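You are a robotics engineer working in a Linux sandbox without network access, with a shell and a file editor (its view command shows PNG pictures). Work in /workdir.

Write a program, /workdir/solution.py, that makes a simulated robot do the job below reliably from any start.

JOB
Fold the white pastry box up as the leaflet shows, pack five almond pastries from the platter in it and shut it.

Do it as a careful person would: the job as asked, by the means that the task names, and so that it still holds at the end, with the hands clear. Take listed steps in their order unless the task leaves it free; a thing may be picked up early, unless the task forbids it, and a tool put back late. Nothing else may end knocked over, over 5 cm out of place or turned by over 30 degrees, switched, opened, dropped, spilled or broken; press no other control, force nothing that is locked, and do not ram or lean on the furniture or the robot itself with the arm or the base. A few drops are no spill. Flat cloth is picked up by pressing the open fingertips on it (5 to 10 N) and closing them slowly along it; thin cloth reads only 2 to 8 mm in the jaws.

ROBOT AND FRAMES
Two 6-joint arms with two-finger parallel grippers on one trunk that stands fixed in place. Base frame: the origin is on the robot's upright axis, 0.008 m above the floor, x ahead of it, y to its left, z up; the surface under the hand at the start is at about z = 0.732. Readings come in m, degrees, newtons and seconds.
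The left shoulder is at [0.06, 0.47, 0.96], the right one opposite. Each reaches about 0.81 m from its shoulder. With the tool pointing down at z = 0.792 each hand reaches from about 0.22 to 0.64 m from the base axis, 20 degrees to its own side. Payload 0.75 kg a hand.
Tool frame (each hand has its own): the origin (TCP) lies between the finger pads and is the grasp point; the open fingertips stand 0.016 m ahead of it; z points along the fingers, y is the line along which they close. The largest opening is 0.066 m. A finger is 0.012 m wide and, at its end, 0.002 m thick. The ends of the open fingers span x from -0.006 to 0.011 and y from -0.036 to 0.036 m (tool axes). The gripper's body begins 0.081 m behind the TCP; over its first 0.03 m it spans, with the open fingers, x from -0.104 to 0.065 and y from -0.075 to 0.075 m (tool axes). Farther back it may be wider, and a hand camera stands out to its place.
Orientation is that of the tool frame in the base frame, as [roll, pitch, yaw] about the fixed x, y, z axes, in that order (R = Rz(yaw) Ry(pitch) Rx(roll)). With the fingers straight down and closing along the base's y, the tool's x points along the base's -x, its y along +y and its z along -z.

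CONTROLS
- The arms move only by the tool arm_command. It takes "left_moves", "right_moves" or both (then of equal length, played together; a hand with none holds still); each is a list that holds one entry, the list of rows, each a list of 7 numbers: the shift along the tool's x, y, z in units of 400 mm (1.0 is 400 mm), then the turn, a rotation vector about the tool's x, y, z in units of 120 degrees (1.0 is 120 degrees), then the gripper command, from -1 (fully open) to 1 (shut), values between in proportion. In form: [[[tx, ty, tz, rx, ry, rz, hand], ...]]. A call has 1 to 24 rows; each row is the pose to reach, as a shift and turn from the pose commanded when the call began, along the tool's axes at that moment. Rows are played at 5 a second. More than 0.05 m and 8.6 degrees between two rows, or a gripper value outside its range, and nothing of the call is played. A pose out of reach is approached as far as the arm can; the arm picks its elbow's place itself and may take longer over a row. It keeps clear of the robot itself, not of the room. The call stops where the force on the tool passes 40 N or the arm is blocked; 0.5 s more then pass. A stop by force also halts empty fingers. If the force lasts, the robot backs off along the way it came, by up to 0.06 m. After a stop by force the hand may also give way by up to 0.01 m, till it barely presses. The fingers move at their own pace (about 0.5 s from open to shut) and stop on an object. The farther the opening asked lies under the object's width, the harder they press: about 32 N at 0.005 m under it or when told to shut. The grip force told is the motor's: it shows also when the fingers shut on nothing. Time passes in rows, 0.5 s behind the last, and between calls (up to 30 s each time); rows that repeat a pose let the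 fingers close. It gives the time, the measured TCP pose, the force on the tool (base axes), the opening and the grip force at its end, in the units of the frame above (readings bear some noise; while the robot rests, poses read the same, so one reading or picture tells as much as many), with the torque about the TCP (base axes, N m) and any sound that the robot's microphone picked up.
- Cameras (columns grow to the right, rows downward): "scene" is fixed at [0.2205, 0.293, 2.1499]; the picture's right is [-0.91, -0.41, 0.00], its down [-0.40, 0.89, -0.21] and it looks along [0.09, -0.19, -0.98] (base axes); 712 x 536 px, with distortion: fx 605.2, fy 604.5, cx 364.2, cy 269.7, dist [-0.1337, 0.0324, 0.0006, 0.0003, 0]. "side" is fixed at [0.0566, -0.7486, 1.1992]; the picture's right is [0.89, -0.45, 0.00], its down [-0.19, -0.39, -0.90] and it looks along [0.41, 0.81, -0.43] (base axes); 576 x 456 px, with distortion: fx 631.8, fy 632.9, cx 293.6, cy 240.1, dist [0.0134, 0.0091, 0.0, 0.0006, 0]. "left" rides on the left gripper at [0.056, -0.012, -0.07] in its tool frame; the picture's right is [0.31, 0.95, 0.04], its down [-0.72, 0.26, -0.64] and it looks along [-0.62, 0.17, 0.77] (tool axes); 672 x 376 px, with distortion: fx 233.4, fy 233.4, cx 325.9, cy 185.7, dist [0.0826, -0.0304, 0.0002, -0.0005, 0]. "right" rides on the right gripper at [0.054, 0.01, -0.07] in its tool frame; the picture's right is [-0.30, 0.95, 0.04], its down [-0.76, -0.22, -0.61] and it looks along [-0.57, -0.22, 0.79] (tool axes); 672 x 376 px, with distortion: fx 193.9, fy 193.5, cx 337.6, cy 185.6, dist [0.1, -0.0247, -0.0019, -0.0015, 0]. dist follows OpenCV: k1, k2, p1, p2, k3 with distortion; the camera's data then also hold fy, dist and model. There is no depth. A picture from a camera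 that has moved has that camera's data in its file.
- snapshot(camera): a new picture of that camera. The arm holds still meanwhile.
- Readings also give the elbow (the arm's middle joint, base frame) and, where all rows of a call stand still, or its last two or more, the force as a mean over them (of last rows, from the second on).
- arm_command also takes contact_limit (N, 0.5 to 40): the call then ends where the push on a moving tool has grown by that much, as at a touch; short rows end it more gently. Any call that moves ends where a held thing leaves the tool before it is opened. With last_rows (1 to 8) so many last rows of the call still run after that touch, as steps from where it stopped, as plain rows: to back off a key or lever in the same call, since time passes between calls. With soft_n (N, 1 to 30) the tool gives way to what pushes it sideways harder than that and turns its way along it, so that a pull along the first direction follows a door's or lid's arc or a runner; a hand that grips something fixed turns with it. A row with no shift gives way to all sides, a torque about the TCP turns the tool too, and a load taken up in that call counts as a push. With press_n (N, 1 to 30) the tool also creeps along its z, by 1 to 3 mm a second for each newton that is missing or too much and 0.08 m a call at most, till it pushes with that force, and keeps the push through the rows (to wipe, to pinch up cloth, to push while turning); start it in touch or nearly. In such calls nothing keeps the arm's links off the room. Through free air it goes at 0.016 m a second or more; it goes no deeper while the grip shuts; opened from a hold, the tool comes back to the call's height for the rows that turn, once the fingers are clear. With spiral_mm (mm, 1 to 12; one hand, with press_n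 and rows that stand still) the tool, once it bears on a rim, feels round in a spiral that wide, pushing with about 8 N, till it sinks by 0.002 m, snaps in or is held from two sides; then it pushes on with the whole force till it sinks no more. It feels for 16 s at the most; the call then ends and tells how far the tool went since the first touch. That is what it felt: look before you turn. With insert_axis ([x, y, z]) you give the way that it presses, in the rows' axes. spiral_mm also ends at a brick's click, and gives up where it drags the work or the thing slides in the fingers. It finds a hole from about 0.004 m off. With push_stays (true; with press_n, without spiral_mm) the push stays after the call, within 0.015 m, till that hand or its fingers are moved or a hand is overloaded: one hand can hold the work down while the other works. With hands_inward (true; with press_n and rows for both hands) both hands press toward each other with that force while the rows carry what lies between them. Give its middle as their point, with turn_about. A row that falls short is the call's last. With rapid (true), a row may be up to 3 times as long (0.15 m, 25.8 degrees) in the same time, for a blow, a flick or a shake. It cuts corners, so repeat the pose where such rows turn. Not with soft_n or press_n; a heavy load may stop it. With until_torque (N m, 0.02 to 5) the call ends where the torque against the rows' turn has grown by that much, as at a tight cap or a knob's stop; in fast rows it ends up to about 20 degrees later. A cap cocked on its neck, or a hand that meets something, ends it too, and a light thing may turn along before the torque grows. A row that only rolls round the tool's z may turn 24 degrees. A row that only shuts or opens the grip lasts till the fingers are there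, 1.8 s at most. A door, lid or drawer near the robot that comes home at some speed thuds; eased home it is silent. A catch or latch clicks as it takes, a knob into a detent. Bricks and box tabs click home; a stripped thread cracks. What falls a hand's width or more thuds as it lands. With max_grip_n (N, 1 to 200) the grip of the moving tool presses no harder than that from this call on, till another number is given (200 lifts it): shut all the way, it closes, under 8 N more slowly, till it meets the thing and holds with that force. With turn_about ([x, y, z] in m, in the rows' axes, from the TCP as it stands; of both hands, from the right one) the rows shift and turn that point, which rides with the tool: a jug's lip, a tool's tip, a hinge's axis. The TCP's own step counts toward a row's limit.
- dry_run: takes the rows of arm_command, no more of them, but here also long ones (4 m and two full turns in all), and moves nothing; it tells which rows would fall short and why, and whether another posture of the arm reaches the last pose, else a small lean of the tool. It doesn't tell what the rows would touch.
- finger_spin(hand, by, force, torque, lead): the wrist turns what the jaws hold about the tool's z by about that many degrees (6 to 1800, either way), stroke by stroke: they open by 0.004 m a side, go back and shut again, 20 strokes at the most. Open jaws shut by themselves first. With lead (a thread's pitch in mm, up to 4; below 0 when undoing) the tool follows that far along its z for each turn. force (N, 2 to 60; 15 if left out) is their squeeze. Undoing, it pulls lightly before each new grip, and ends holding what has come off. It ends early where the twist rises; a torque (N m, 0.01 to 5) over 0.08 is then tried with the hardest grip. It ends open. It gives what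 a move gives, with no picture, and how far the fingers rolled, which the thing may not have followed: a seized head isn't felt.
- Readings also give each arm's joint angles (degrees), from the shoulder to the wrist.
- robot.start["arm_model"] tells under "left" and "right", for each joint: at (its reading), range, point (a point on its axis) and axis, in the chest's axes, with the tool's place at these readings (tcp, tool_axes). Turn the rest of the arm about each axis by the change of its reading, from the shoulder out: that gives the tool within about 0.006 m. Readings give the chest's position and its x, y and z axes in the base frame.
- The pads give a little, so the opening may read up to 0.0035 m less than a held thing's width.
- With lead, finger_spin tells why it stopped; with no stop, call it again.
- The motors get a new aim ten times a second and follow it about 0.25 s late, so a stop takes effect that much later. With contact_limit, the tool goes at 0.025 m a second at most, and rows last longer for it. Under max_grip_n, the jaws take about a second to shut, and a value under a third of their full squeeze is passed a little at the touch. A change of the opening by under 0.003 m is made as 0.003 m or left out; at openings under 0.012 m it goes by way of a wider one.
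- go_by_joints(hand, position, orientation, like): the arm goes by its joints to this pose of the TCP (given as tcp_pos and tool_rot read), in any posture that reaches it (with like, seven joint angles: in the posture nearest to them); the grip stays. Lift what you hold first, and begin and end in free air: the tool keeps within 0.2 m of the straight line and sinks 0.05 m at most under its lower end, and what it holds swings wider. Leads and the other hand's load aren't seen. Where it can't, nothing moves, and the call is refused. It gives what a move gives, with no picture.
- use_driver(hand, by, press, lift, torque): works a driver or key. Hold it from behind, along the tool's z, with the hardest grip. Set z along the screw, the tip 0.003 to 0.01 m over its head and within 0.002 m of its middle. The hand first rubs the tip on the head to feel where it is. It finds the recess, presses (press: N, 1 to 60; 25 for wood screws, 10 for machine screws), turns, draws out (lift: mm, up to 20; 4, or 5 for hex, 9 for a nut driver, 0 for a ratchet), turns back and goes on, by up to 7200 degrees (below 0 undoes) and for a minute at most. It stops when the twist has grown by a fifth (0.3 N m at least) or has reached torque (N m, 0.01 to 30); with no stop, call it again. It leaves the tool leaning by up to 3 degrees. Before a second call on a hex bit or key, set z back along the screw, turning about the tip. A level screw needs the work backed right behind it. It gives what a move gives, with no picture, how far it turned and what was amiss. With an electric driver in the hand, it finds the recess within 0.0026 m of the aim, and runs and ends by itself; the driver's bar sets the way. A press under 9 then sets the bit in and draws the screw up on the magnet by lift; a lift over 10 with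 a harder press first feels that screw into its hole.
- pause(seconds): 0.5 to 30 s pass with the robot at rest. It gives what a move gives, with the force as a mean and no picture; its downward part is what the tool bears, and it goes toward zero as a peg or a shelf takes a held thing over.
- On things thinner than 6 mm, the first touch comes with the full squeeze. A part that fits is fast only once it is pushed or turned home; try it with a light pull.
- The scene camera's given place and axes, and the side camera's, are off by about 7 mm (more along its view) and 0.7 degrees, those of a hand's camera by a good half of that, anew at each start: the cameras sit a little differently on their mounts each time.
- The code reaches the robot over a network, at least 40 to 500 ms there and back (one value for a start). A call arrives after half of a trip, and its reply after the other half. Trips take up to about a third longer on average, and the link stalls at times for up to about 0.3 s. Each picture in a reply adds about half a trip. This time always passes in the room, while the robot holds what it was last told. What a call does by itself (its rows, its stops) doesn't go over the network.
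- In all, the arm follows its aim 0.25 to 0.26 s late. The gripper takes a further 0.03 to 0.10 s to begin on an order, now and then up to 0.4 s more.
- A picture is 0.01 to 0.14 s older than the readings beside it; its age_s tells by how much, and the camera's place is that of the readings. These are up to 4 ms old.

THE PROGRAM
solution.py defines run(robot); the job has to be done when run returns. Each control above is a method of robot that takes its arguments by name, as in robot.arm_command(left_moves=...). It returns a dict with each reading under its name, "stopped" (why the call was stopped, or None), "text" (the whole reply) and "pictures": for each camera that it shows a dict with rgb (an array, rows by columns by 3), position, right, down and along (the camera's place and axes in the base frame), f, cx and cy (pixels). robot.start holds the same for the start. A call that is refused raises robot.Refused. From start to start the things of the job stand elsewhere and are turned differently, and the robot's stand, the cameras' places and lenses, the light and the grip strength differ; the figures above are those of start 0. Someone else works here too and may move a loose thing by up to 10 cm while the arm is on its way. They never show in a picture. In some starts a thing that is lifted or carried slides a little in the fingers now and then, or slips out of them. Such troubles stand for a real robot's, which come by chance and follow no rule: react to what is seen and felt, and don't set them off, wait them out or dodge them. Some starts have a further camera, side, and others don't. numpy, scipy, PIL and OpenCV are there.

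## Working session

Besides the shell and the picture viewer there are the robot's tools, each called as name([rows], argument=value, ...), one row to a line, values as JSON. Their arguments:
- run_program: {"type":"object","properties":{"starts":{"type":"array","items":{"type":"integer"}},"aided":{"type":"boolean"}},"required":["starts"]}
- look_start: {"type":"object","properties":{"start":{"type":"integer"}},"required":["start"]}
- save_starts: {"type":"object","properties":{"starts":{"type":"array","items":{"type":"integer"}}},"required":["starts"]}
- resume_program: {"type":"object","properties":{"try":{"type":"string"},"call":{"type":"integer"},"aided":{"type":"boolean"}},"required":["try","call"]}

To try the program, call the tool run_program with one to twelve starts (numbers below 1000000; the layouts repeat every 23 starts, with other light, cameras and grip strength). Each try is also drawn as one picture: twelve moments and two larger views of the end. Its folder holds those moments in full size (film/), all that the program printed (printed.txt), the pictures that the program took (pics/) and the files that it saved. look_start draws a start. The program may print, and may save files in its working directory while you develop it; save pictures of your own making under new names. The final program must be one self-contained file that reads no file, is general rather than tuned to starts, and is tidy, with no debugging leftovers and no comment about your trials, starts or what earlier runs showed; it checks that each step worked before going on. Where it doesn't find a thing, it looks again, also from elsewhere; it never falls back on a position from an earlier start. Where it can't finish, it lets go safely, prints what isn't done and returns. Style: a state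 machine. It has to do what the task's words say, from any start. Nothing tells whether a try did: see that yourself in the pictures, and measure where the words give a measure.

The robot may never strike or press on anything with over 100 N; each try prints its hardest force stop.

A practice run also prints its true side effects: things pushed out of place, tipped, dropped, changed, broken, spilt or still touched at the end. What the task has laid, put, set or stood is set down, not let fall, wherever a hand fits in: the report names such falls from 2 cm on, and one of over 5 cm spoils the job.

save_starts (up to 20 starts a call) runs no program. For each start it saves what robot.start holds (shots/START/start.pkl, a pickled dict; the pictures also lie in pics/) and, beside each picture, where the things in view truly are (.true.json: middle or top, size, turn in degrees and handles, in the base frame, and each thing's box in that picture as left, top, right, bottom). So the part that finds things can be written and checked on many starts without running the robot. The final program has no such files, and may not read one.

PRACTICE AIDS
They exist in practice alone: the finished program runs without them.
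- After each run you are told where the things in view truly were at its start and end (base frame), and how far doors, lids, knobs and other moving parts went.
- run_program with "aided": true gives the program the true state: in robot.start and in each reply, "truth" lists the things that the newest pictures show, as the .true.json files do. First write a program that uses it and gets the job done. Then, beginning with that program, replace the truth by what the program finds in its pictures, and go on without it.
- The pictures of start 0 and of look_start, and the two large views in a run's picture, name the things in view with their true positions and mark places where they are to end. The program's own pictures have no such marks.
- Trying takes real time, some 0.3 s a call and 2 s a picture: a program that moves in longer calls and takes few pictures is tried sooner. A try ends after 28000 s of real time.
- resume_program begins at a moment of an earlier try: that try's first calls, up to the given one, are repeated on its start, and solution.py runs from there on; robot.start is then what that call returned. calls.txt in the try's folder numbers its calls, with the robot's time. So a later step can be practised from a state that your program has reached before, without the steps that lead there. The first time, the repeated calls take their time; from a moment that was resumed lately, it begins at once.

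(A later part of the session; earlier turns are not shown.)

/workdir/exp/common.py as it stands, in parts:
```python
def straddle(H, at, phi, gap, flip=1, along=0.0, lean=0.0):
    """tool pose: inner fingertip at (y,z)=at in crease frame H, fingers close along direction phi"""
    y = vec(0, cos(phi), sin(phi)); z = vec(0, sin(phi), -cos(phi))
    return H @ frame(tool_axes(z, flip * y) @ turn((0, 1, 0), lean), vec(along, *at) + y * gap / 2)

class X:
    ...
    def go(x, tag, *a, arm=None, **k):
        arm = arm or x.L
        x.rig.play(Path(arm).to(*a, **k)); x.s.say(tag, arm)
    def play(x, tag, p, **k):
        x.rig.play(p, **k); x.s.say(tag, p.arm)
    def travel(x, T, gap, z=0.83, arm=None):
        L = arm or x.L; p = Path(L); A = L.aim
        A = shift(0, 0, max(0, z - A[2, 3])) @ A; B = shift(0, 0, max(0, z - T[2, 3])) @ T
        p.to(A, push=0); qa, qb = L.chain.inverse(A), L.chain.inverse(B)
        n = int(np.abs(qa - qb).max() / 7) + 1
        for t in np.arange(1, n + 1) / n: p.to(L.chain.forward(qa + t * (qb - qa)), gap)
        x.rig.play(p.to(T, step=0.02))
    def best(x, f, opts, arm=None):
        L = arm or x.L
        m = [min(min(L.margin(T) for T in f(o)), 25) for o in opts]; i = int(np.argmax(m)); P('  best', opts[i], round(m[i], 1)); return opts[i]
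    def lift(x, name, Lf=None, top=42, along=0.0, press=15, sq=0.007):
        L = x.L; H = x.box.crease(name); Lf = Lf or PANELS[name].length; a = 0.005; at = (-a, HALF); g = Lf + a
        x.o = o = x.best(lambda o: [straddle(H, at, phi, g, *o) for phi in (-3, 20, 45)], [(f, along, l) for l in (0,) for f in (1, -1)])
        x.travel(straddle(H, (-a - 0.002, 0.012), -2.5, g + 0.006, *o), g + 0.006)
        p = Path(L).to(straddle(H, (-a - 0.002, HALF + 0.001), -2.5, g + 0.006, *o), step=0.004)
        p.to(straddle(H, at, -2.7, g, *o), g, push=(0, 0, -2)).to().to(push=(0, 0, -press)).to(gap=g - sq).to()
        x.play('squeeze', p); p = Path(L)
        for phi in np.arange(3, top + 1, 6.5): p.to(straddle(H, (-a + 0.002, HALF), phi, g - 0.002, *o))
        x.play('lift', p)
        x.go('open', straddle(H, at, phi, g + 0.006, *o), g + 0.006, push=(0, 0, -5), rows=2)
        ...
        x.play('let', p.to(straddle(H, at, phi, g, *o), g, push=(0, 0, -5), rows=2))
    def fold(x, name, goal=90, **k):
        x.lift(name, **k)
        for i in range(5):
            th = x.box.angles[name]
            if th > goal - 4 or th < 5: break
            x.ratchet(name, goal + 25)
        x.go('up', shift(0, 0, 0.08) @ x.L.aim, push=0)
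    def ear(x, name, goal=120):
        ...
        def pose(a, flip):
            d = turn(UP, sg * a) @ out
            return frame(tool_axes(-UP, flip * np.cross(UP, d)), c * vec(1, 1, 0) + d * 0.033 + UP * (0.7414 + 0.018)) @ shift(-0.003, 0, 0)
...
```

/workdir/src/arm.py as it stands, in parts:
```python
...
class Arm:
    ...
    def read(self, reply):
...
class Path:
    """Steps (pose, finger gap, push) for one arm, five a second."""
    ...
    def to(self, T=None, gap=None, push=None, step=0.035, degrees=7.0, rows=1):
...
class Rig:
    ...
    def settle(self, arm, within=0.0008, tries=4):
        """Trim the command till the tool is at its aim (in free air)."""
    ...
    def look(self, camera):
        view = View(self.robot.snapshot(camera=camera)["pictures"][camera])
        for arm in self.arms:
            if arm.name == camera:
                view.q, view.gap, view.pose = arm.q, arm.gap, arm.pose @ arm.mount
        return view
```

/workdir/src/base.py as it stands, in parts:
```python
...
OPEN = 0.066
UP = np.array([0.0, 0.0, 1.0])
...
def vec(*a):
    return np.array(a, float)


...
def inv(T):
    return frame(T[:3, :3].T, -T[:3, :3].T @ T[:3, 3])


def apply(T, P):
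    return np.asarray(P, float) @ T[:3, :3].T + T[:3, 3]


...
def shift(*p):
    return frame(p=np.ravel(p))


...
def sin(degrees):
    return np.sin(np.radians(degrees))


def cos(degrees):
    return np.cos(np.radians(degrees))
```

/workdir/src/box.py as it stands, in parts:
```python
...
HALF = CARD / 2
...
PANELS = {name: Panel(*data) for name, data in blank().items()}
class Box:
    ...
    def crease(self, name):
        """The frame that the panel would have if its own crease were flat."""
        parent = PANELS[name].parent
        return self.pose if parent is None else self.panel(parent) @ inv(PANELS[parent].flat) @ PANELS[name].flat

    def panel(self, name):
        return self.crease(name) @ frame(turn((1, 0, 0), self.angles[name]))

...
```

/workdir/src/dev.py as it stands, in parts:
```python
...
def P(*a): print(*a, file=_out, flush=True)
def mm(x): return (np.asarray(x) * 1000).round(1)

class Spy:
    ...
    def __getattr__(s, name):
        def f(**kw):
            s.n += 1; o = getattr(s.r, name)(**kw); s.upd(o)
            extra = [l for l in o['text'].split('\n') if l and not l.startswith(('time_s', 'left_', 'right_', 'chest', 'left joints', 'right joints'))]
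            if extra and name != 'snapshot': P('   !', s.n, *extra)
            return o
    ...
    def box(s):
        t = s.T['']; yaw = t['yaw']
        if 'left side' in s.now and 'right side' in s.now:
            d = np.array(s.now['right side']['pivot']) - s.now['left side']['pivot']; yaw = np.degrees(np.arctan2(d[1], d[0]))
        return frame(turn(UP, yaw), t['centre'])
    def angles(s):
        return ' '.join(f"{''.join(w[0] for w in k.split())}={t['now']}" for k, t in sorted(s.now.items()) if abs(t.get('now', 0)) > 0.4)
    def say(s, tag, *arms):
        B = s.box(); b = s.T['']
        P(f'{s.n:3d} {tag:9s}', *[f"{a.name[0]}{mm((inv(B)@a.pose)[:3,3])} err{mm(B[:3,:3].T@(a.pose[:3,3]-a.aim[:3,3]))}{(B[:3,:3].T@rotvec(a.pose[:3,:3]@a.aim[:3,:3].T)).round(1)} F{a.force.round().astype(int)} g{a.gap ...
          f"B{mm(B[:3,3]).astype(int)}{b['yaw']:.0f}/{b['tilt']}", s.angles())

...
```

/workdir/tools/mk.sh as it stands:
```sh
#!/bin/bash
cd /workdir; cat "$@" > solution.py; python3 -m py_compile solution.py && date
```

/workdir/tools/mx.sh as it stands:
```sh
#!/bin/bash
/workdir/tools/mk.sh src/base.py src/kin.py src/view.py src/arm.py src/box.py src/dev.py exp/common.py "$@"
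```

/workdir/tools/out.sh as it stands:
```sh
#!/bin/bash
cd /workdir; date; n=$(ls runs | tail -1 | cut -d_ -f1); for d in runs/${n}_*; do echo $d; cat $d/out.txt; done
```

```bash
cd /workdir && cat runs/007_start2/out.txt runs/008_start2/out.txt; ls runs/008_start2 runs/008_start2/*/; cat runs/008_start2/calls.txt; cat tools/fit0.py tools/cal.py tools/fing.py
```

```text
  2 above     l[-134.5    1.4   27.5] err[-0.   0.8 -0.2][ 0.2 -0.3 -0.5] F[ 2 -2  4] g60.0/0.2 B[411 200 741]0/0 
  3 low       l[-135.4    1.2    5.2] err[-1.   0.6 -0.5][0.3 0.  0.1] F[ 1 -1  5] g60.0/0.1 B[411 200 741]0/0 
  4 touch     l[-136.1    1.8    0.8] err[-1.6  1.2  0.1][ 0.3 -0.1 -0. ] F[ 3  0 12] g60.0/0.4 B[411 200 741]0/0 
  5 g         l[-133.4    1.2    0.6] err[-0.9 -0.4 -0. ][ 0.2  0.  -0.2] F[-9  7  8] g56.6/1.5 B[411 199 741]0/0 
  6 press     l[-133.4    1.2    0.5] err[-0.9 -0.4 -0.1][ 0.2  0.  -0.2] F[-6  6 16] g56.6/1.4 B[411 199 741]0/0 
  7 sq        l[-133.5    1.2    0.5] err[-1.  -0.4 -0.1][ 0.2  0.  -0.1] F[-4  3 16] g54.5/7.3 B[411 199 741]0/0 
  8 phi10     l[-133.     1.3    6.8] err[-1.4 -0.3 -0. ][ 0.1 -0.3 -0.2] F[-7  6 12] g54.0/6.3 B[411 199 741]0/0 ls=12.8
  9 phi20     l[-130.5    1.7   11.1] err[-0.1  0.2 -0.3][-0.2  0.1 -0.3] F[-6  6 12] g50.6/0.2 B[411 199 741]0/0 
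 10 open      l[-136.9    2.2   13.6] err[ 0.6 -0.4  0.3][-0.3 -0.2  0.1] F[ 9 -9  2] g65.8/0.1 B[412 198 741]0/0 
 11 3s        l[-137.     2.2   13.6] err[ 0.5 -0.4  0.3][-0.2 -0.2  0.1] F[ 9 -7  2] g65.8/0.0 B[412 198 741]0/0 
 12 up        l[-136.5    1.7   26.6] err[-1.   1.1 -1.1][0.2 0.3 0.2] F[ 6 -7 -6] g65.8/0.1 B[412 200 741]0/0 
 14 above     l[-135.    0.   28.] err[-0.6  0.   0.3][ 0.2 -0.1  0.1] F[-5  7  2] g59.8/0.0 B[412 200 741]0/0 
 15 low       l[-135.8    0.4    6.3] err[-1.3  0.4  0.6][ 0.   0.1 -0.1] F[ 1 -2  4] g59.8/0.0 B[412 200 741]0/0 
 16 touch     l[-136.2    0.9    0.5] err[-1.8  0.9 -0.2][-0.   0.  -0.1] F[ 0 -2  9] g59.5/0.1 B[412 200 741]0/0 
 17 g         l[-133.4    1.4    0.6] err[-0.9  0.4 -0. ][-0.  0.  0.] F[-9  9  8] g55.9/0.8 B[412 199 741]0/0 
 18 press     l[-133.4    1.4    0.5] err[-0.9  0.4 -0.1][-0.  0.  0.] F[-6  4 14] g55.9/1.3 B[412 199 741]0/0 
 19 sq        l[-133.4    1.4    0.5] err[-0.9  0.4 -0.1][-0.   0.  -0.1] F[-5  3 16] g55.0/9.0 B[412 199 741]0/0 
 20 phi10     l[-132.7    1.2    6.9] err[-1.1  0.2  0.1][ 0.3 -0.1 -0.1] F[-7  7 14] g54.5/8.4 B[412 199 741]0/0 ls=14.4
 21 phi20     l[-129.2    1.4   11.1] err[ 0.2  0.4 -0.3][ 0.1 -0.1 -0.3] F[-6  6 11] g50.4/0.0 B[411 199 741]0/0 
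 22 phi30     l[-127.     0.2   15.5] err[ 0.3  0.4 -0.3][-0.1 -0.1 -0.1] F[-6  6 11] g50.4/0.2 B[411 199 741]0/0 
 23 phi40     l[-124.3    0.    19.3] err[ 0.3  0.1 -0.3][-0.1 -0.3  0.3] F[-6  6 12] g49.9/0.0 B[411 199 741]0/0 
 24 open      l[-130.9   -0.1   24. ] err[-0.1  0.1  0.8][0.2 0.  0.6] F[ 8 -4  3] g64.8/0.1 B[412 199 741]0/0 
 25 3s        l[-129.9   -0.2   24. ] err[-0.1 -0.   0.8][ 0.1 -0.1  0.6] F[10 -5  3] g64.8/0.0 B[411 199 741]0/0 
 26 up        l[-135.9    1.2   26. ] err[-1.5  1.2 -1.7][0.5 0.3 0.2] F[ 6 -7 -6] g65.8/0.0 B[412 200 741]0/0 
 28 above     l[-136.     1.1   26.1] err[-1.5  1.1 -1.6][ 0.2 -0.  -0. ] F[ 7 -7 -6] g59.8/0.1 B[412 200 741]0/0 
 29 low       l[-137.1    1.4    5.4] err[-2.6  1.4 -0.3][0.4 0.3 0. ] F[0 2 4] g59.8/0.0 B[412 200 741]0/0 
 30 touch     l[-136.6    0.4    0.6] err[-2.1  0.4 -0.1][0.1 0.1 0. ] F[ 1 -1  8] g59.8/0.1 B[412 200 741]0/0 
 31 g         l[-133.7   -0.5    0.7] err[-0.3 -0.5  0. ][-0.1  0.1  0.1] F[-4  3  4] g55.7/0.1 B[413 200 741]0/0 
 32 press     l[-133.3   -0.3    0.5] err[ 0.2 -0.3 -0.1][-0.  -0.1  0.1] F[ 1 -2 18] g55.7/0.9 B[413 200 741]0/0 
 33 sq        l[-134.8   -0.4    0.5] err[-0.3 -0.4 -0.2][-0.  0.  0.] F[-3  1 20] g52.6/12.2 B[414 200 741]0/0 
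 34 phi10     l[-134.6   -0.4    6.8] err[-1.  -0.4 -0. ][ 0.3  0.1 -0.1] F[-7  4 16] g51.1/8.0 B[414 200 741]0/0 ls=13.8
 35 phi20     l[-131.5   -0.2   10.3] err[-0.1 -0.2 -1.1][-0.1 -0.2 -0.2] F[-5  4 14] g47.0/0.1 B[413 200 741]0/0 
 36 phi30     l[-129.2   -0.9   14.1] err[ 0.1 -0.3 -1.7][-0.  -0.2  0.1] F[-5  5 14] g46.8/0.1 B[413 200 741]0/0 
 37 phi40     l[-126.5   -0.6   17.8] err[ 0.1 -0.  -1.8][-0.4 -0.3  0.3] F[-6  4 15] g46.3/0.0 B[413 200 741]0/0 
 38 open      l[-133.3   -1.2   23.9] err[-1.5 -0.6  0.7][-0.   0.   0.4] F[ 9 -5  8] g64.1/0.0 B[413 200 741]0/0 
 39 3s        l[-133.3   -1.2   23.9] err[-1.5 -0.6  0.7][-0.   0.   0.4] F[ 8 -4  8] g64.1/0.1 B[413 200 741]0/0 
 40 up        l[-137.9   -0.3   25.9] err[-1.4  0.7 -1.8][0.3 0.4 0.3] F[ 6 -6 -5] g66.0/0.0 B[414 201 741]0/0 
 42 above     l[-134.6   -0.3   26.4] err[-0.1 -0.3 -1.3][ 0.1 -0.  -0.4] F[-3  2 -3] g60.0/0.1 B[414 201 741]0/0 
 43 low       l[-135.5    0.9    5.9] err[-1.   0.9  0.2][-0.1  0.   0. ] F[ 1 -3  4] g60.0/0.2 B[414 201 741]0/0 
 44 touch     l[-136.     1.3    0.6] err[-1.5  1.3 -0.1][-0.1  0.   0.1] F[-1 -1  7] g60.0/0.4 B[414 201 741]0/0 
 45 g         l[-133.3    1.6    0.5] err[-0.8  0.6 -0.1][-0.   0.   0.1] F[-8 10  9] g56.4/0.7 B[414 200 741]0/0 
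 46 press     l[-133.3    1.7    0.4] err[-0.8  0.7 -0.3][-0.   0.1  0.1] F[-2  1 18] g56.4/1.2 B[414 200 741]0/0 
 47 sq        l[-133.9    1.8    0.7] err[-1.4  0.8  0. ][0.2 0.1 0. ] F[-8  7 18] g52.1/14.8 B[414 200 741]0/0 
 48 phi10     l[-135.1    1.8    6.5] err[-2.6  0.8 -0.3][ 0.2 -0.1 -0.3] F[-8  5 18] g49.7/9.4 B[415 200 741]0/0 ls=13.2
 49 phi20     l[-134.5    1.6   10.5] err[-3.2  0.6 -0.9][ 0.1  0.1 -0.5] F[-9  5 18] g48.0/7.5 B[415 200 741]0/0 ls=23.2
 50 phi30     l[-132.7    1.8   14.6] err[-3.4  0.8 -1.2][ 0.1  0.5 -0.4] F[-9  7 18] g47.0/5.5 B[415 200 741]0/0 ls=33.2
 51 phi40     l[-130.3    0.5   18.1] err[-3.8  0.7 -1.6][ 0.1  0.5 -0.3] F[-10   6  17] g46.1/6.5 B[415 200 741]0/0 ls=42.9
 52 open      l[-137.1    0.6   23.6] err[-3.4 -0.4  0.4][0.2 0.2 0.3] F[ 5 -4 10] g63.6/0.0 B[417 200 741]0/0 ls=17.3
 53 3s        l[-137.1    0.6   23.6] err[-3.4 -0.4  0.4][0.2 0.2 0.3] F[ 6 -4 10] g63.6/0.0 B[417 200 741]0/0 ls=17.3
 54 up        l[-140.5    0.8   25.9] err[-1.1  0.8 -1.8][0.3 0.2 0.2] F[ 7 -7 -6] g66.0/0.0 B[419 201 741]0/0 ls=17.3
  best (1, 0.0, 0) 24.9
  4 squeeze   l[-135.5    4.5    0.3] err[-1.6  2.9 -0.3][ 0.1 -0.1  0.4] F[-5  4 22] g51.1/7.2 B[411 199 741]0/0 
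  5 lift      l[-126.7    3.7   18.7] err[ 1.4  3.4 -0.8][ 0.  -0.4  0. ] F[-6  7 19] g46.1/0.0 B[411 199 741]0/0 
  6 open      l[-131.6    4.3   23.6] err[-2.5  2.8  1.4][0.5 0.7 0.1] F[ 6 -2  1] g59.5/0.0 B[411 199 741]0/0 
  7 up        l[-127.8    1.8  100. ] err[ 1.3  1.5 -2.1][ 0.4  0.  -0.1] F[ 0  1 -6] g60.7/0.1 B[411 199 741]0/0 
  best (1, 0.0, 0) 11.8
 12 squeeze   l[132.7   0.1  -0.2] err[-0.9  0.9 -0.8][-0.1  0.3 -0.1] F[-9  6 21] g52.8/11.2 B[411 199 741]0/0 
 13 lift      l[125.    0.4  17.5] err[-3.9  1.1 -1.9][-0.2  0.7  0.3] F[ 8 -8  5] g46.1/0.0 B[410 199 741]0/0 rs=2.9
 14 open      l[130.1  -0.7  22.6] err[-1.8  1.1  0.4][ 0.4  0.3 -0.1] F[-5  3  0] g60.0/0.0 B[408 200 741]0/0 rs=2.9
 15 up        l[133.1  -2.1 101. ] err[ 1.2 -0.4 -1.2][0.1 0.  0.1] F[ 0  0 -6] g60.2/0.0 B[408 200 741]0/0 rs=2.9
  best 1 -90.0
runs/008_start2:
calls.txt
film
film.png
out.txt
pics
printed.txt
solution.py

runs/008_start2/film/:
00_0s.png
01_1s.png
02_1s.png
03_9s.png
04_15s.png
05_20s.png
06_20s.png
07_28s.png
08_35s.png
09_41s.png
10_41s.png
11_41s.png

runs/008_start2/pics/:
000_left.json
000_left.png
000_right.json
000_right.png
000_scene.json
000_scene.png
000_side.json
000_side.png
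002_scene.json
002_scene.png
009_side.json
009_side.png
022_side.json
022_side.png
1 1.1 s go_by_joints
2 1.5 s snapshot
3 6.3 s arm_command
4 9.3 s arm_command
5 11.6 s arm_command
6 12.8 s arm_command
7 14.3 s arm_command
8 14.7 s snapshot
9 19.7 s arm_command
10 24.6 s arm_command
11 28.1 s arm_command
12 35.4 s arm_command
13 37.8 s arm_command
14 39.1 s arm_command
15 40.6 s arm_command
16 40.9 s snapshot
exec(open('/workdir/tools/lib.py').read())
half=np.array([(0,-195.1),(45,-195.1),(45,-198.2),(78,-198.2),(78,-195.1),(106.4,-195.1),(108.9,-148),(113.5,-148.6),(149,-148.6),(159.2,-130),(159.2,-88.2),(161.1,-88.2),(161.1,88.2),(159.2,88.2),(159.2,126),(149,144.4),(113.5,144.4),(108,146.4),(118,149.5),(128,158),(138.2,171.9),(148.5,191.2),(148.5,291.7),(108.3,307.2),(108.3,314),(102.1,316),(91,355.3),(0,355.3)])/1000
def pts():
    P=[];N=[];I=[];S=[]
    for i,(a,b) in enumerate(zip(half[:-1],half[1:])):
        L=np.linalg.norm(b-a)
        if L<0.008: continue
        t=(b-a)/L; n=vec(t[1],-t[0])
        for s in np.linspace(0.003,L-0.003,max(2,int(L/0.004))):
            for m in (1,-1):
                p=a+t*s; P.append([m*p[0],p[1],0.0015]); N.append([m*n[0],n[1],0]); I.append(i); S.append(s/L)
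    return map(np.array,(P,N,I,S))
P,N,I,S=pts()
def fit(v,X,radii=(30,20,12,8,5,3,3)):
    blue=cv2.GaussianBlur(v.rgb[...,2],(0,0),0.7); dark=cv2.dilate((cv2.erode((v.rgb.max(-1)<75).astype(np.uint8),np.ones((5,5)))),np.ones((13,13))).astype(np.float32)
    for r in radii:
        uv=v.project(apply(X,P)); tt=v.project(apply(X,P+1e-4*np.cross(UP,N)))-uv; nn=v.project(apply(X,P+1e-4*N))-uv
        n=np.stack([tt[:,1],-tt[:,0]],1); n/=np.linalg.norm(n,axis=1,keepdims=True)+1e-12; n*=np.sign((n*nn).sum(1))[:,None]
        s=np.arange(-r-1,r+1.01,0.25); G=uv[:,None]+n[:,None]*s[None,:,None]
        b=sample(blue,G); g=(b[:,:-8]-b[:,8:])*(sample(dark,G[:,4:-4])<0.1)*v.inside(G[:,4:-4]); s=s[4:-4]
        k=g.argmax(1); gm=g.max(1); ok=gm>20
        w=np.clip(g-0.6*gm[:,None],0,None)*(np.abs(s[None]-s[k][:,None])<2); off=(w*s).sum(1)/(w.sum(1)+1e-9)
        tgt=uv+n*off[:,None]
        D=lambda x:frame(Rotation.from_rotvec(x[:3]).as_matrix(),x[3:])
        f=lambda x:np.r_[((v.project(apply(D(x)@X,P[ok]))-tgt[ok])*n[ok]).sum(1),x[:3]*30,x[3:]*200]
        o=optimize.least_squares(f,np.zeros(6),loss='cauchy',f_scale=max(0.7,r/6),x_scale=0.01)
        X=D(o.x)@X
    res=o.fun[:-6]; mm=-res/((n*nn).sum(1)[ok]*10)
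    return X,ok,res,mm
if __name__=='__main__':
    Bs=pickle.load(open('tools/boxes.pkl','rb'))
    L=pickle.load(open('runs/003_start2/log.pkl','rb'))
    items=[(l['pic'],Bs[2],l['o']) for l in L if l.get('cam')=='left'][:14]+[(start(i)['pictures']['left'],Bs[i],start(i)) for i in range(12)]
    acc=[]
    for pic,B,o in items:
        v=View(pic); X,ok,res,mm=fit(v,inv(v.pose)@B)
        T=readT(o,'left'); Tt=B@inv(X)@inv(v.pose)@T; E=inv(T)@Tt
        print(readq(o,'left'),ok.sum(),np.median(abs(res)).round(2),'world',((Tt[:3,3]-T[:3,3])*1000).round(1),rotvec(Tt[:3,:3]@T[:3,:3].T).round(1),'tool',(E[:3,3]*1000).round(1),rotvec(E[:3,:3]).round(1))
        if np.median(abs(res))<0.7: acc.append(np.c_[I[ok],S[ok],mm])
    acc=np.vstack(acc)
    for i in np.unique(I):
        a=acc[acc[:,0]==i]; print(half[i]*1000,half[i+1]*1000,[np.median(a[(a[:,1]>=lo)&(a[:,1]<=lo+.4),2]).round(1).item() for lo in(0,.3,.6)])
exec(open('/workdir/tools/lib.py').read())
allv=pickle.load(open('/tmp/allv.pkl','rb')); Bs=pickle.load(open('tools/boxes.pkl','rb'))
D=lambda x:frame(Rotation.from_rotvec(x[:3],degrees=True).as_matrix(),x[3:]/1000)
def grav(c,q):
    Ls=c.links(q); ax=[T[:3,:3]@a for T,a in zip(Ls,c.axes)]; pt=[apply(T,p) for T,p in zip(Ls,c.points)]
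    tip=Ls[-1]@c.home
    ms=[(1,0.8,(pt[1]+2*pt[2])/3),(2,0.73,(pt[2]+pt[4])/2),(4,0.8,apply(tip,[0,0,-0.12]))]
    return np.array([sum(np.cross(p-pt[j],-9.81*m*UP)@ax[j] for k,m,p in ms if k>=j) for j in range(6)])
if __name__=='__main__':
  for (st,h),V in allv.items():
    c=chains(start(st))[h]; V=[x for x in V if x['tag']=='view']
    for x in V: x['g']=grav(c,x['q'])
    dq=np.diff([x['q']-x['lag'] for x in V],axis=0); lag=np.array([x['lag'] for x in V])[1:]; g=np.array([x['g'] for x in V])[1:]
    print(st,h,' | '.join(f"{np.median(lag[dq[:,j]>0,j]):.2f} {np.median(lag[dq[:,j]<0,j]):.2f}" for j in range(6)))
    if h=='right': continue
    V=[x for x in V if x['res']<0.2 and x['n']>100]
    for name,use in (('off',[]),('off+grav',['g']),('off+lag',['l']),('off+grav+lag',['g','l']),('off+g+sign',['g','s'])):
        def f(p,raw=False):
            r=[];e=[]
            for x in V:
                q=x['q']+p[:6]+p[18:24]*x['g']*('g' in use)+p[24:30]*(np.tanh(x['lag']/0.15)*('l' in use)+np.tanh(x['g']/0.05)*('s' in use))
                T=c.forward(q)@inv(c.forward(x['q']))@x['T']
                X=inv(T@D(p[6:12])@x['cam'])@Bs[st]@D(p[12:18])
                a=apply(X,x['pts'][::8]);b=apply(x['X'],x['pts'][::8])
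                r.append(((a/np.linalg.norm(a,axis=1)[:,None]-b/np.linalg.norm(b,axis=1)[:,None])*200/np.sqrt(len(a))).ravel())
                E=x['cam']@X@inv(x['X'])@inv(x['cam']); e.append(np.r_[E[:3,3]*1000,rotvec(E[:3,:3])])
            if raw: return np.array(e)
            return np.r_[np.concatenate(r),0.3*p/np.r_[[3]*6,[.3]*3,[4]*3,.05,.05,.2,.5,.5,.5,[1]*12]]
        o=optimize.least_squares(f,np.zeros(30)); p=o.x
        print('  ',name,len(V),f(p,True).std(0).round(2),'off',p[:6].round(1),'cam',p[6:12].round(1),'box',p[12:18].round(1),'g',p[19:23].round(2),'l',p[24:30].round(2))
exec(open('/workdir/tools/lib.py').read())
L=pickle.load(open('runs/003_start2/log.pkl','rb'))
it=[(l['pic'],l['o'],'left') for l in L if l.get('cam')=='left']
groups=[[it[12],it[21],it[9]]]+[[(start(i)['pictures'][h],start(i),h)] for i in range(12) for h in HANDS if (i,h)!=(2,'left')]
def model(m,g):
    xa,xb,y0,t,d1x,d1y,d2x,d2y=m
    P=[];Tn=[];S=[]
    for sg in(-1,1):
        f=vec(1,sg,1)
        A=vec(xa,g/2+y0,0);B=vec(xb,g/2+y0,0);Ao=vec(xa,g/2+y0+t,0)
        for a,b,n,side in((Ao+0.028*vec(d1x,d1y,-1),Ao+0.002*vec(d1x,d1y,-1),14,1),(A+(B-A)*.2,A+(B-A)*.8,7,1),(B+0.002*vec(d2x,d2y,-1),B+0.03*vec(d2x,d2y,-1),14,1)):
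            for s in np.linspace(0,1,n): P.append((a+(b-a)*s)*f);Tn.append(unit(b-a)*f*sg)
    return np.array(P),np.array(Tn)
D=lambda x:frame(Rotation.from_rotvec(x[:3]).as_matrix(),x[3:])
m=vec(0.005,-0.005,0,0.002,0.25,0.5,-0.25,0.05); E=np.zeros((len(groups),6))
data=[]
for gi,G in enumerate(groups):
    for pic,o,h in G:
        v=View(pic); X=inv(v.pose)@readT(o,h); g=o[h+'_finger_gap']; lum=cv2.GaussianBlur(v.rgb[...,0],(0,0),0.7)
        data.append((gi,v,X,g,lum))
def edges(v,X,g,lum,r):
    P,Tn=model(m,g); uv=v.project(apply(X,P)); tt=v.project(apply(X,P+1e-4*Tn))-uv
    n=np.stack([-tt[:,1],tt[:,0]],1); n/=np.linalg.norm(n,axis=1,keepdims=True)
    if r==0: return (np.minimum(sample(lum,uv+3*n),130)-np.minimum(sample(lum,uv-3*n),130)).sum()
    s=np.arange(-r-1,r+1.01,0.25); G=uv[:,None]+n[:,None]*s[None,:,None]
    b=sample(lum,G); gg=-(b[:,:-8]-b[:,8:]); s=s[4:-4]; k=gg.argmax(1); gm=gg.max(1)
    w=np.clip(gg-0.6*gm[:,None],0,None)*(np.abs(s[None]-s[k][:,None])<2); off=(w*s).sum(1)/(w.sum(1)+1e-9)
    return uv+n*off[:,None],n,gm>15
for gi,v,X,g,lum in data:
    c=[(edges(v,shift(x,y,0)@X,g,lum,0),x,y) for x in np.arange(-.008,.0081,.001) for y in np.arange(-.008,.0081,.001)]
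    E[gi,3:5]=max(c)[1:]
for r in(8,5,3,2):
    obs=[edges(v,D(E[gi])@X,g,lum,r) for gi,v,X,g,lum in data]
    def f(x):
        mm=x[:8];EE=x[8:].reshape(-1,6); c={}
        return np.concatenate([((v.project(apply(D(EE[gi])@X,c[g] if g in c else c.setdefault(g,model(mm,g)[0])))-t)*n).sum(1)[ok] for (gi,v,X,g,lum),(t,n,ok) in zip(data,obs)]+[(EE*0.5/vec(.004,.004,.004,.003,.003,.004)).ravel()])
    o=optimize.least_squares(f,np.r_[m,E.ravel()],loss='soft_l1',f_scale=1,x_scale='jac',max_nfev=12)
    m=o.x[:8];E=o.x[8:].reshape(-1,6); print(m*1000,np.median(abs(o.fun)))
E[:,:3]=np.degrees(E[:,:3]);E[:,3:]*=1000
print(E[:6].round(2),E.mean(0),E.std(0))
```

View /workdir/start0/pics/000_scene.png

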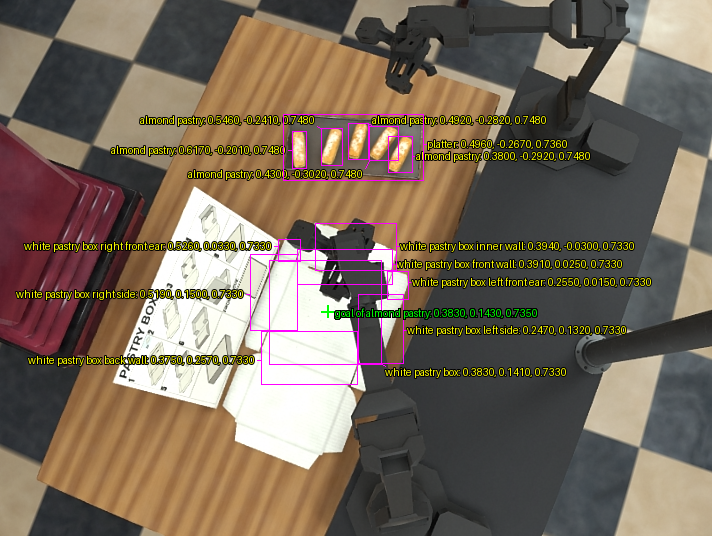

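View /workdir/start0/pics/000_side.png

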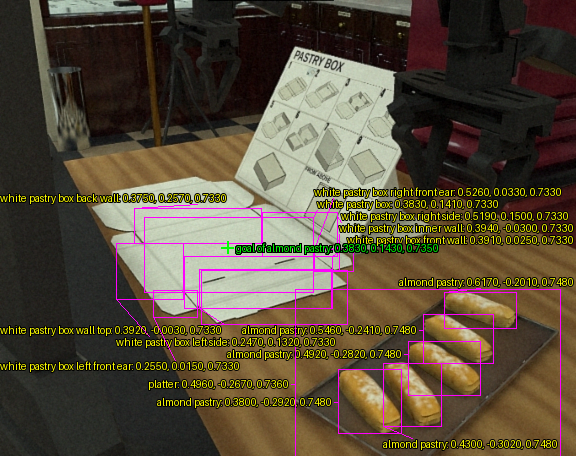

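```bash
cd /workdir && cat > exp/e5.py <<'EOF'
def run(robot):
    x=X(robot); L=x.L; name='near side'; Lf=PANELS[name].length; o=(1,0,0)
    def st():
        b=x.box; tips=apply(L.pose,[[0.003,L.gap/2,0],[0.003,-L.gap/2,0]])
        return f"[th{b.angles[name]} out{mm(apply(inv(b.panel(name)),tips[0]))[1:]} in{mm(apply(inv(b.crease(name)),tips[1]))[1:]} G{L.grip} F{L.force[2]:.0f}]"
    for a,press,G,inw in ((.005,16,12,0),(.005,22,16,0),(.005,22,20,0),(.002,16,16,0),(.002,22,16,0),(.010,22,16,0),(.005,22,12,6),(.005,26,25,0)):
      try:
        H=x.box.crease(name); at=(-a,HALF); g=Lf+a; p0=-np.degrees(0.0027/g); out=[]
        x.travel(straddle(H,(-a-0.002,0.012),p0,g+0.006,*o),g+0.006,z=0.76); x.rig.settle(L)
        p=Path(L).to(straddle(H,(-a-0.002,HALF+0.001),p0,g+0.006,*o),step=0.004)
        p.to(straddle(H,at,p0,g,*o),g,push=(0,0,-2)).to().to(push=-press*UP-inw*H[:3,1]).to()
        x.rig.play(p); x.rig.play(Path(L).to(gap=g-0.015).to(rows=3),max_grip_n=G); out.append(st())
        for th in (8,16,23):
            e=vec(Lf*cos(th)+.001*sin(th)+a,Lf*sin(th)-.001*cos(th)-HALF); phi=np.degrees(np.arctan2(e[1],e[0]))
            x.rig.play(Path(L).to(straddle(H,at,phi,np.hypot(*e),*o),degrees=4)); out.append(st())
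        x.rig.play(Path(L).to(straddle(H,at,phi,g+.006,*o),g+.006,push=-3*UP,rows=2))
        P(a,press,G,inw,*out,mm(x.box.pose[:2,3]))
      except Trouble as e: P('trouble',e,out)
    x.go('up',shift(0,0,.05)@L.aim,push=0)
EOF
tools/mx.sh exp/e5.py
```

```text
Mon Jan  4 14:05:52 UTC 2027
```

run_program(starts=[2], aided=true)

```text
start 2: the program ran to its end; ended at 143 s after 69 calls; force stops 2, the hardest at 51 N; side effects: none; picture: runs/009_start2/film.png
truly, at the start (base frame, m): white pastry box middle [0.411, 0.2, 0.741], turned 0.0 degrees; almond pastry middle [0.442, -0.242, 0.756], turned -24.0 degrees; white pastry box inside top [0.411, 0.201, 0.743], turned 0.0 degrees; almond pastry middle [0.414, -0.311, 0.756], turned 137.0 degrees; almond pastry middle [0.486, -0.195, 0.756], turned -28.0 degrees; almond pastry middle [0.548, -0.107, 0.756], turned -23.0 degrees; almond pastry middle [0.532, -0.158, 0.756], turned 157.0 degrees; white pastry box left front ear middle [0.274, 0.083, 0.741], turned to -0.0 degrees (shut 90.0, open 0.0); white pastry box front wall middle [0.41, 0.083, 0.741], turned to -0.0 degrees (shut 90.0, open 0.0); white pastry box wall top middle [0.41, 0.055, 0.741], turned to -0.0 degrees (shut 90.0, open 0.0); white pastry box left side middle [0.275, 0.201, 0.741], turned to 0.0 degrees (shut 90.0, open 0.0); white pastry box inner wall middle [0.41, 0.028, 0.741], turned to -0.0 degrees (shut 90.0, open 0.0); platter middle [0.49, -0.202, 0.745], turned 145.0 degrees; white pastry box left back ear middle [0.276, 0.316, 0.741], turned to 0.0 degrees (shut 90.0, open 0.0); white pastry box back wall middle [0.412, 0.316, 0.741], turned to -0.0 degrees (shut 90.0, open 0.0); white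 pastry box right front ear middle [0.546, 0.081, 0.741], turned to -0.0 degrees (shut 90.0, open 0.0)
truly, at the end (base frame, m): white pastry box middle [0.434, 0.197, 0.741], turned 1.0 degrees; almond pastry middle [0.442, -0.242, 0.756], turned -24.0 degrees; white pastry box inside top [0.433, 0.199, 0.743], turned 1.0 degrees; almond pastry middle [0.414, -0.311, 0.756], turned 137.0 degrees; almond pastry middle [0.486, -0.195, 0.756], turned -28.0 degrees; almond pastry middle [0.548, -0.107, 0.756], turned -23.0 degrees; almond pastry middle [0.532, -0.158, 0.756], turned 157.0 degrees; white pastry box left side middle [0.298, 0.195, 0.748], turned to 14.6 degrees (shut 90.0, open 0.0); white pastry box left back ear middle [0.296, 0.31, 0.748], turned to 0.6 degrees (shut 90.0, open 0.0); white pastry box left front ear middle [0.3, 0.077, 0.748], turned to 0.3 degrees (shut 90.0, open 0.0); white pastry box back wall middle [0.432, 0.313, 0.741], turned to -0.0 degrees (shut 90.0, open 0.0); white pastry box front wall middle [0.435, 0.081, 0.741], turned to -0.0 degrees (shut 90.0, open 0.0); white pastry box wall top middle [0.436, 0.053, 0.741], turned to -0.0 degrees (shut 90.0, open 0.0); white pastry box inner wall middle [0.436, 0.025, 0.741], turned to -0.0 degrees (shut 90.0, open 0.0); white pastry box left lid wing middle [0.304, 0.425, 0.742], turned to 0.3 degrees (shut 90.0, open 0.0); white pastry box lid middle [0.43, 0.424, 0.741], turned to 0.0 degrees (shut 90.0, open 0.0)
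truly, parts that move: white pastry box left front ear turns from 90 (shut) to 0 (open) degrees: -0 at the start, -0 to 0.5 on the way, 0.3 at the end; white pastry box front wall turns from 90 (shut) to 0 (open) degrees: -0 at the start, -0 to 0.4 on the way, -0 at the end; white pastry box wall top turns from 90 (shut) to 0 (open) degrees: -0 at the start, -0 to -0 on the way, -0 at the end; white pastry box left side turns from 90 (shut) to 0 (open) degrees: 0 at the start, -0.1 to 34.4 on the way, 14.6 at the end; white pastry box inner wall turns from 90 (shut) to 0 (open) degrees: -0 at the start, -0 to -0 on the way, -0 at the end; white pastry box left back ear turns from 90 (shut) to 0 (open) degrees: 0 at the start, 0 to 0.8 on the way, 0.6 at the end; white pastry box back wall turns from 90 (shut) to 0 (open) degrees: -0 at the start, -0 to -0 on the way, -0 at the end; white pastry box right front ear turns from 90 (shut) to 0 (open) degrees: -0 at the start, -0 to -0 on the way, -0 at the end
```

```bash
cd /workdir && tools/out.sh
```

```text
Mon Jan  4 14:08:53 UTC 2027
runs/009_start2
0.005 16 12 0 [th-0.0 out[49.2 -1.2] in[2.6 1.1] G11.4 F25] [th7.2 out[49.2 -1.2] in[2.5 1.4] G10.9 F19] [th14.3 out[49.1 -1.1] in[2.3 1.6] G11.2 F20] [th0.1 out[40.  13.8] in[3.  1.7] G0.0 F15] [414.8 199.6]
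0.005 22 16 0 [th0.1 out[48.8 -1.2] in[-0.3  1.4] G13.1 F28] [th7.6 out[49.1 -1.1] in[-0.3  1.7] G13.3 F23] [th14.9 out[49.  -1.1] in[-0.4  1.8] G13.0 F21] [th22.0 out[48.9 -1.1] in[-0.3  2.1] G12.5 F22] [416.9 199.7]
0.005 22 20 0 [th4.6 out[48.5 -5.1] in[-2.3  1.3] G17.2 F28] [th12.5 out[48.4 -5.3] in[2.3 1.2] G14.8 F22] [th19.5 out[48.4 -5. ] in[2.  1.8] G14.9 F23] [th26.3 out[48.3 -5.2] in[2.  1.8] G18.0 F23] [420.9 199.6]
0.002 16 16 0 [th7.4 out[47.8 -7.3] in[-0.1  1.4] G14.7 F23] [th15.5 out[47.7 -7.5] in[-0.1  1.5] G13.6 F19] [th23.4 out[47.9 -7.2] in[2.  1.8] G14.5 F18] [th30.0 out[47.8 -7.1] in[1.5 2.1] G14.6 F18] [422.  199.3]
0.002 22 16 0 [th9.1 out[47.2 -8.6] in[-0.5  1.5] G15.3 F29] [th17.2 out[47.1 -8.8] in[-0.3  1.5] G14.8 F24] [th25.2 out[47.1 -8.9] in[-0.2  1.7] G13.8 F26] [th31.9 out[47.2 -8.7] in[1.6 2. ] G12.9 F24] [422.5 198.6]
   ! 57 stops so far: 1, the hardest at 40 N stopped in row 2 (left hand): the force on the tool passed its limit at 40 N (the readings are from after the stop); the commanded pose is now the measured one
trouble stopped in row 2 (left hand): the force on the tool passed its limit at 40 N (the readings are from after the stop); the commanded pose is now the measured one ['[th11.1 out[ 46.6 -10.4] in[-7.4  1.2] G13.8 F30]', '[th19.0 out[ 46.6 -10.7] in[-7.   1.1] G12.9 F25]', '[th27.0 out[ 46.4 -10.3] in[-7.   1.8] G13.1 F24]']
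   ! 58 stops so far: 1, the hardest at 40 N
   ! 59 stops so far: 1, the hardest at 40 N
   ! 60 stops so far: 1, the hardest at 40 N
   ! 61 stops so far: 1, the hardest at 40 N
   ! 62 stops so far: 1, the hardest at 40 N
   ! 63 stops so far: 1, the hardest at 40 N
   ! 64 stops so far: 1, the hardest at 40 N
   ! 65 stops so far: 1, the hardest at 40 N
0.005 22 12 6 [th12.5 out[ 49.5 -12.3] in[-0.8  1.2] G10.6 F35] [th20.0 out[ 45.7 -11.4] in[-0.5  1.4] G11.1 F20] [th27.8 out[ 45.4 -11.3] in[-0.6  1.7] G11.6 F23] [th34.4 out[ 45.3 -11.2] in[-0.8  1.9] G10.5 F23] [428.9 198.7]
   ! 66 stops so far: 1, the hardest at 40 N
   ! 67 stops so far: 1, the hardest at 40 N
   ! 68 stops so far: 2, the hardest at 51 N stopped in row 1 (left hand): the force on the tool passed its limit at 51 N (the readings are from after the stop); the commanded pose is now the measured one
trouble stopped in row 1 (left hand): the force on the tool passed its limit at 51 N (the readings are from after the stop); the commanded pose is now the measured one []
   ! 69 stops so far: 2, the hardest at 51 N
 69 up        l[-139.     1.1   54.7] err[ 1.1 -2.7  3.8][-0.8 -0.2 -0.1] F[ 0  1 -8] g39.4/0.0 B[434 197 741]1/0 lbe=0.6 ls=14.6
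```

```bash
cd /workdir && python3 - <<'EOF'
import re
s=open('src/dev.py').read()
s=s.replace("('time_s', 'left_',","('stops so', 'time_s', 'left_',")
s=s.replace("F{a.force.round().astype(int)} g","F{a.force.round().astype(int)} M{np.round(s.o.get(a.name+'_torque',0),1)} g")
open('src/dev.py','w').write(s)
s=open('exp/common.py').read()
a=s.index('    def lift('); b=s.index('    def fold(')
s=s[:a]+'''    def lift(x, name, Lf=None, top=50, along=0.0, press=16, G=20, leans=(0,)):
        L = x.L; H = x.box.crease(name); Lf = Lf or PANELS[name].length; a = 0.004; at = (-a, HALF); g = Lf + a; p0 = -np.degrees(0.0027 / g)
        x.o = o = x.best(lambda o: [straddle(H, at, phi, g, *o) for phi in (-3, 20, top)], [(f, along, l) for l in leans for f in (1, -1)])
        x.travel(straddle(H, (-a - 0.002, 0.012), p0, g + 0.006, *o), g + 0.006); x.rig.settle(L)
        p = Path(L).to(straddle(H, (-a - 0.002, HALF + 0.001), p0, g + 0.006, *o), step=0.004)
        p.to(straddle(H, at, p0, g, *o), g, push=(0, 0, -2)).to().to(push=(0, 0, -press)).to(gap=Lf - 0.012).to(rows=3)
        x.play('squeeze', p, max_grip_n=G); p = Path(L)
        at = (Lf - L.gap - .001, HALF)
        for phi in np.linspace(3, top, 10): p.to(straddle(H, at, phi, L.gap, *o))
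        x.play('lift', p)
        x.go('open', straddle(H, at, phi, g + 0.006, *o), g + 0.006, push=(0, 0, -5), rows=2)
    def ratchet(x, name, goal, Lf=None, top=50, angle=None):
        L = x.L; b = x.box; H = b.crease(name); Lf = Lf or PANELS[name].length; a = 0.003; at = (-a, HALF); o = x.o
        th = angle or b.angles[name]
        gap = lambda th, phi: a * cos(phi) - HALF * sin(phi) + Lf * cos(th - phi) + HALF * sin(th - phi) - 0.096 * Lf * sin(th - phi)
        p = Path(L); g = min(OPEN, Lf + a + 0.006)
        p.to(straddle(H, at, 0, g, *o), g, push=(0, 0, -5))
        g = gap(th, 0)
        p.to(straddle(H, at, 0, g, *o), g, push=(0, 0, -12), rows=3).to(gap=max(0, g - 0.007)).to()
        x.play('take', p); phi = 0
        for i in range(20):
            d = np.arange(0, 91); d = d[np.argmin(abs(gap(d + phi, phi) - L.gap))]
            if d + phi >= goal or phi >= top: break
            if L.grip > 9 or L.gap < 0.005: phi = min(top, phi + 13, goal - d)
            x.go(f'{phi}+{d}', straddle(H, at, phi, L.gap, *o), max(0, L.gap - 0.007))
        p = Path(L)
        for ph in np.linspace(phi, max(0, phi - 22), 4)[1:]: p.to(straddle(H, at, ph, L.gap, *o))
        g = min(OPEN, L.gap + 0.015)
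        x.play('let', p.to(straddle(H, at, ph, g, *o), g, push=(0, 0, -5), rows=2))
'''+s[b:]
open('exp/common.py','w').write(s)
EOF
cat > exp/e4.py <<'EOF'
def run(robot):
    x=X(robot)
    x.fold('near side'); x.rig.look('side')
    x.fold('far side'); x.rig.look('side')
    for n in('far back ear','near back ear','near front ear'): x.ear(n)
    x.rig.look('side')
EOF
tools/mx.sh exp/e4.py
```

```text
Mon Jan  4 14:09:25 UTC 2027
```

run_program(starts=[2], aided=true)

```text
start 2: the program ran to its end; ended at 101 s after 39 calls; force stops 0; side effects: none; picture: runs/010_start2/film.png
truly, at the start (base frame, m): white pastry box middle [0.411, 0.2, 0.741], turned 0.0 degrees; almond pastry middle [0.442, -0.242, 0.756], turned -24.0 degrees; white pastry box inside top [0.411, 0.201, 0.743], turned 0.0 degrees; almond pastry middle [0.414, -0.311, 0.756], turned 137.0 degrees; almond pastry middle [0.486, -0.195, 0.756], turned -28.0 degrees; almond pastry middle [0.548, -0.107, 0.756], turned -23.0 degrees; almond pastry middle [0.532, -0.158, 0.756], turned 157.0 degrees; white pastry box left front ear middle [0.274, 0.083, 0.741], turned to -0.0 degrees (shut 90.0, open 0.0); white pastry box front wall middle [0.41, 0.083, 0.741], turned to -0.0 degrees (shut 90.0, open 0.0); white pastry box wall top middle [0.41, 0.055, 0.741], turned to -0.0 degrees (shut 90.0, open 0.0); white pastry box left side middle [0.275, 0.201, 0.741], turned to 0.0 degrees (shut 90.0, open 0.0); white pastry box inner wall middle [0.41, 0.028, 0.741], turned to -0.0 degrees (shut 90.0, open 0.0); platter middle [0.49, -0.202, 0.745], turned 145.0 degrees; white pastry box left back ear middle [0.276, 0.316, 0.741], turned to 0.0 degrees (shut 90.0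, open 0.0); white pastry box back wall middle [0.412, 0.316, 0.741], turned to -0.0 degrees (shut 90.0, open 0.0); white pastry box right front ear middle [0.546, 0.081, 0.741], turned to -0.0 degrees (shut 90.0, open 0.0)
truly, at the end (base frame, m): white pastry box middle [0.419, 0.202, 0.742], turned -1.0 degrees; almond pastry middle [0.442, -0.242, 0.756], turned -24.0 degrees; white pastry box inside top [0.419, 0.204, 0.743], turned -1.0 degrees; almond pastry middle [0.414, -0.311, 0.756], turned 137.0 degrees; almond pastry middle [0.486, -0.195, 0.756], turned -28.0 degrees; almond pastry middle [0.548, -0.107, 0.756], turned -23.0 degrees; almond pastry middle [0.532, -0.158, 0.756], turned 157.0 degrees; white pastry box left front ear middle [0.28, 0.088, 0.742], turned to 0.0 degrees (shut 90.0, open 0.0); white pastry box left side middle [0.282, 0.206, 0.742], turned to 0.0 degrees (shut 90.0, open 0.0); white pastry box front wall middle [0.416, 0.086, 0.742], turned to -0.2 degrees (shut 90.0, open 0.0); white pastry box wall top middle [0.415, 0.058, 0.742], turned to -0.0 degrees (shut 90.0, open 0.0); white pastry box inner wall middle [0.414, 0.031, 0.741], turned to -0.0 degrees (shut 90.0, open 0.0); white pastry box left back ear middle [0.285, 0.321, 0.742], turned to 0.2 degrees (shut 90.0, open 0.0); white pastry box right front ear middle [0.552, 0.082, 0.742], turned to -0.1 degrees (shut 90.0, open 0.0); white pastry box back wall middle [0.421, 0.319, 0.741], turned to 0.0 degrees (shut 90.0, open 0.0); platter middle [0.49, -0.202, 0.745], turned 145.0 degrees
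truly, parts that move: white pastry box left front ear turns from 90 (shut) to 0 (open) degrees: -0 at the start, -0 to -0 on the way, 0 at the end; white pastry box front wall turns from 90 (shut) to 0 (open) degrees: -0 at the start, -0.2 to 0.1 on the way, -0.2 at the end; white pastry box wall top turns from 90 (shut) to 0 (open) degrees: -0 at the start, -0 to -0 on the way, -0 at the end; white pastry box left side turns from 90 (shut) to 0 (open) degrees: 0 at the start, 0 to 0 on the way, 0 at the end; white pastry box inner wall turns from 90 (shut) to 0 (open) degrees: -0 at the start, -0 to -0 on the way, -0 at the end; white pastry box left back ear turns from 90 (shut) to 0 (open) degrees: 0 at the start, 0 to 0.2 on the way, 0.2 at the end; white pastry box back wall turns from 90 (shut) to 0 (open) degrees: -0 at the start, -0 to 0.3 on the way, 0 at the end; white pastry box right front ear turns from 90 (shut) to 0 (open) degrees: -0 at the start, -0.1 to -0 on the way, -0.1 at the end
```

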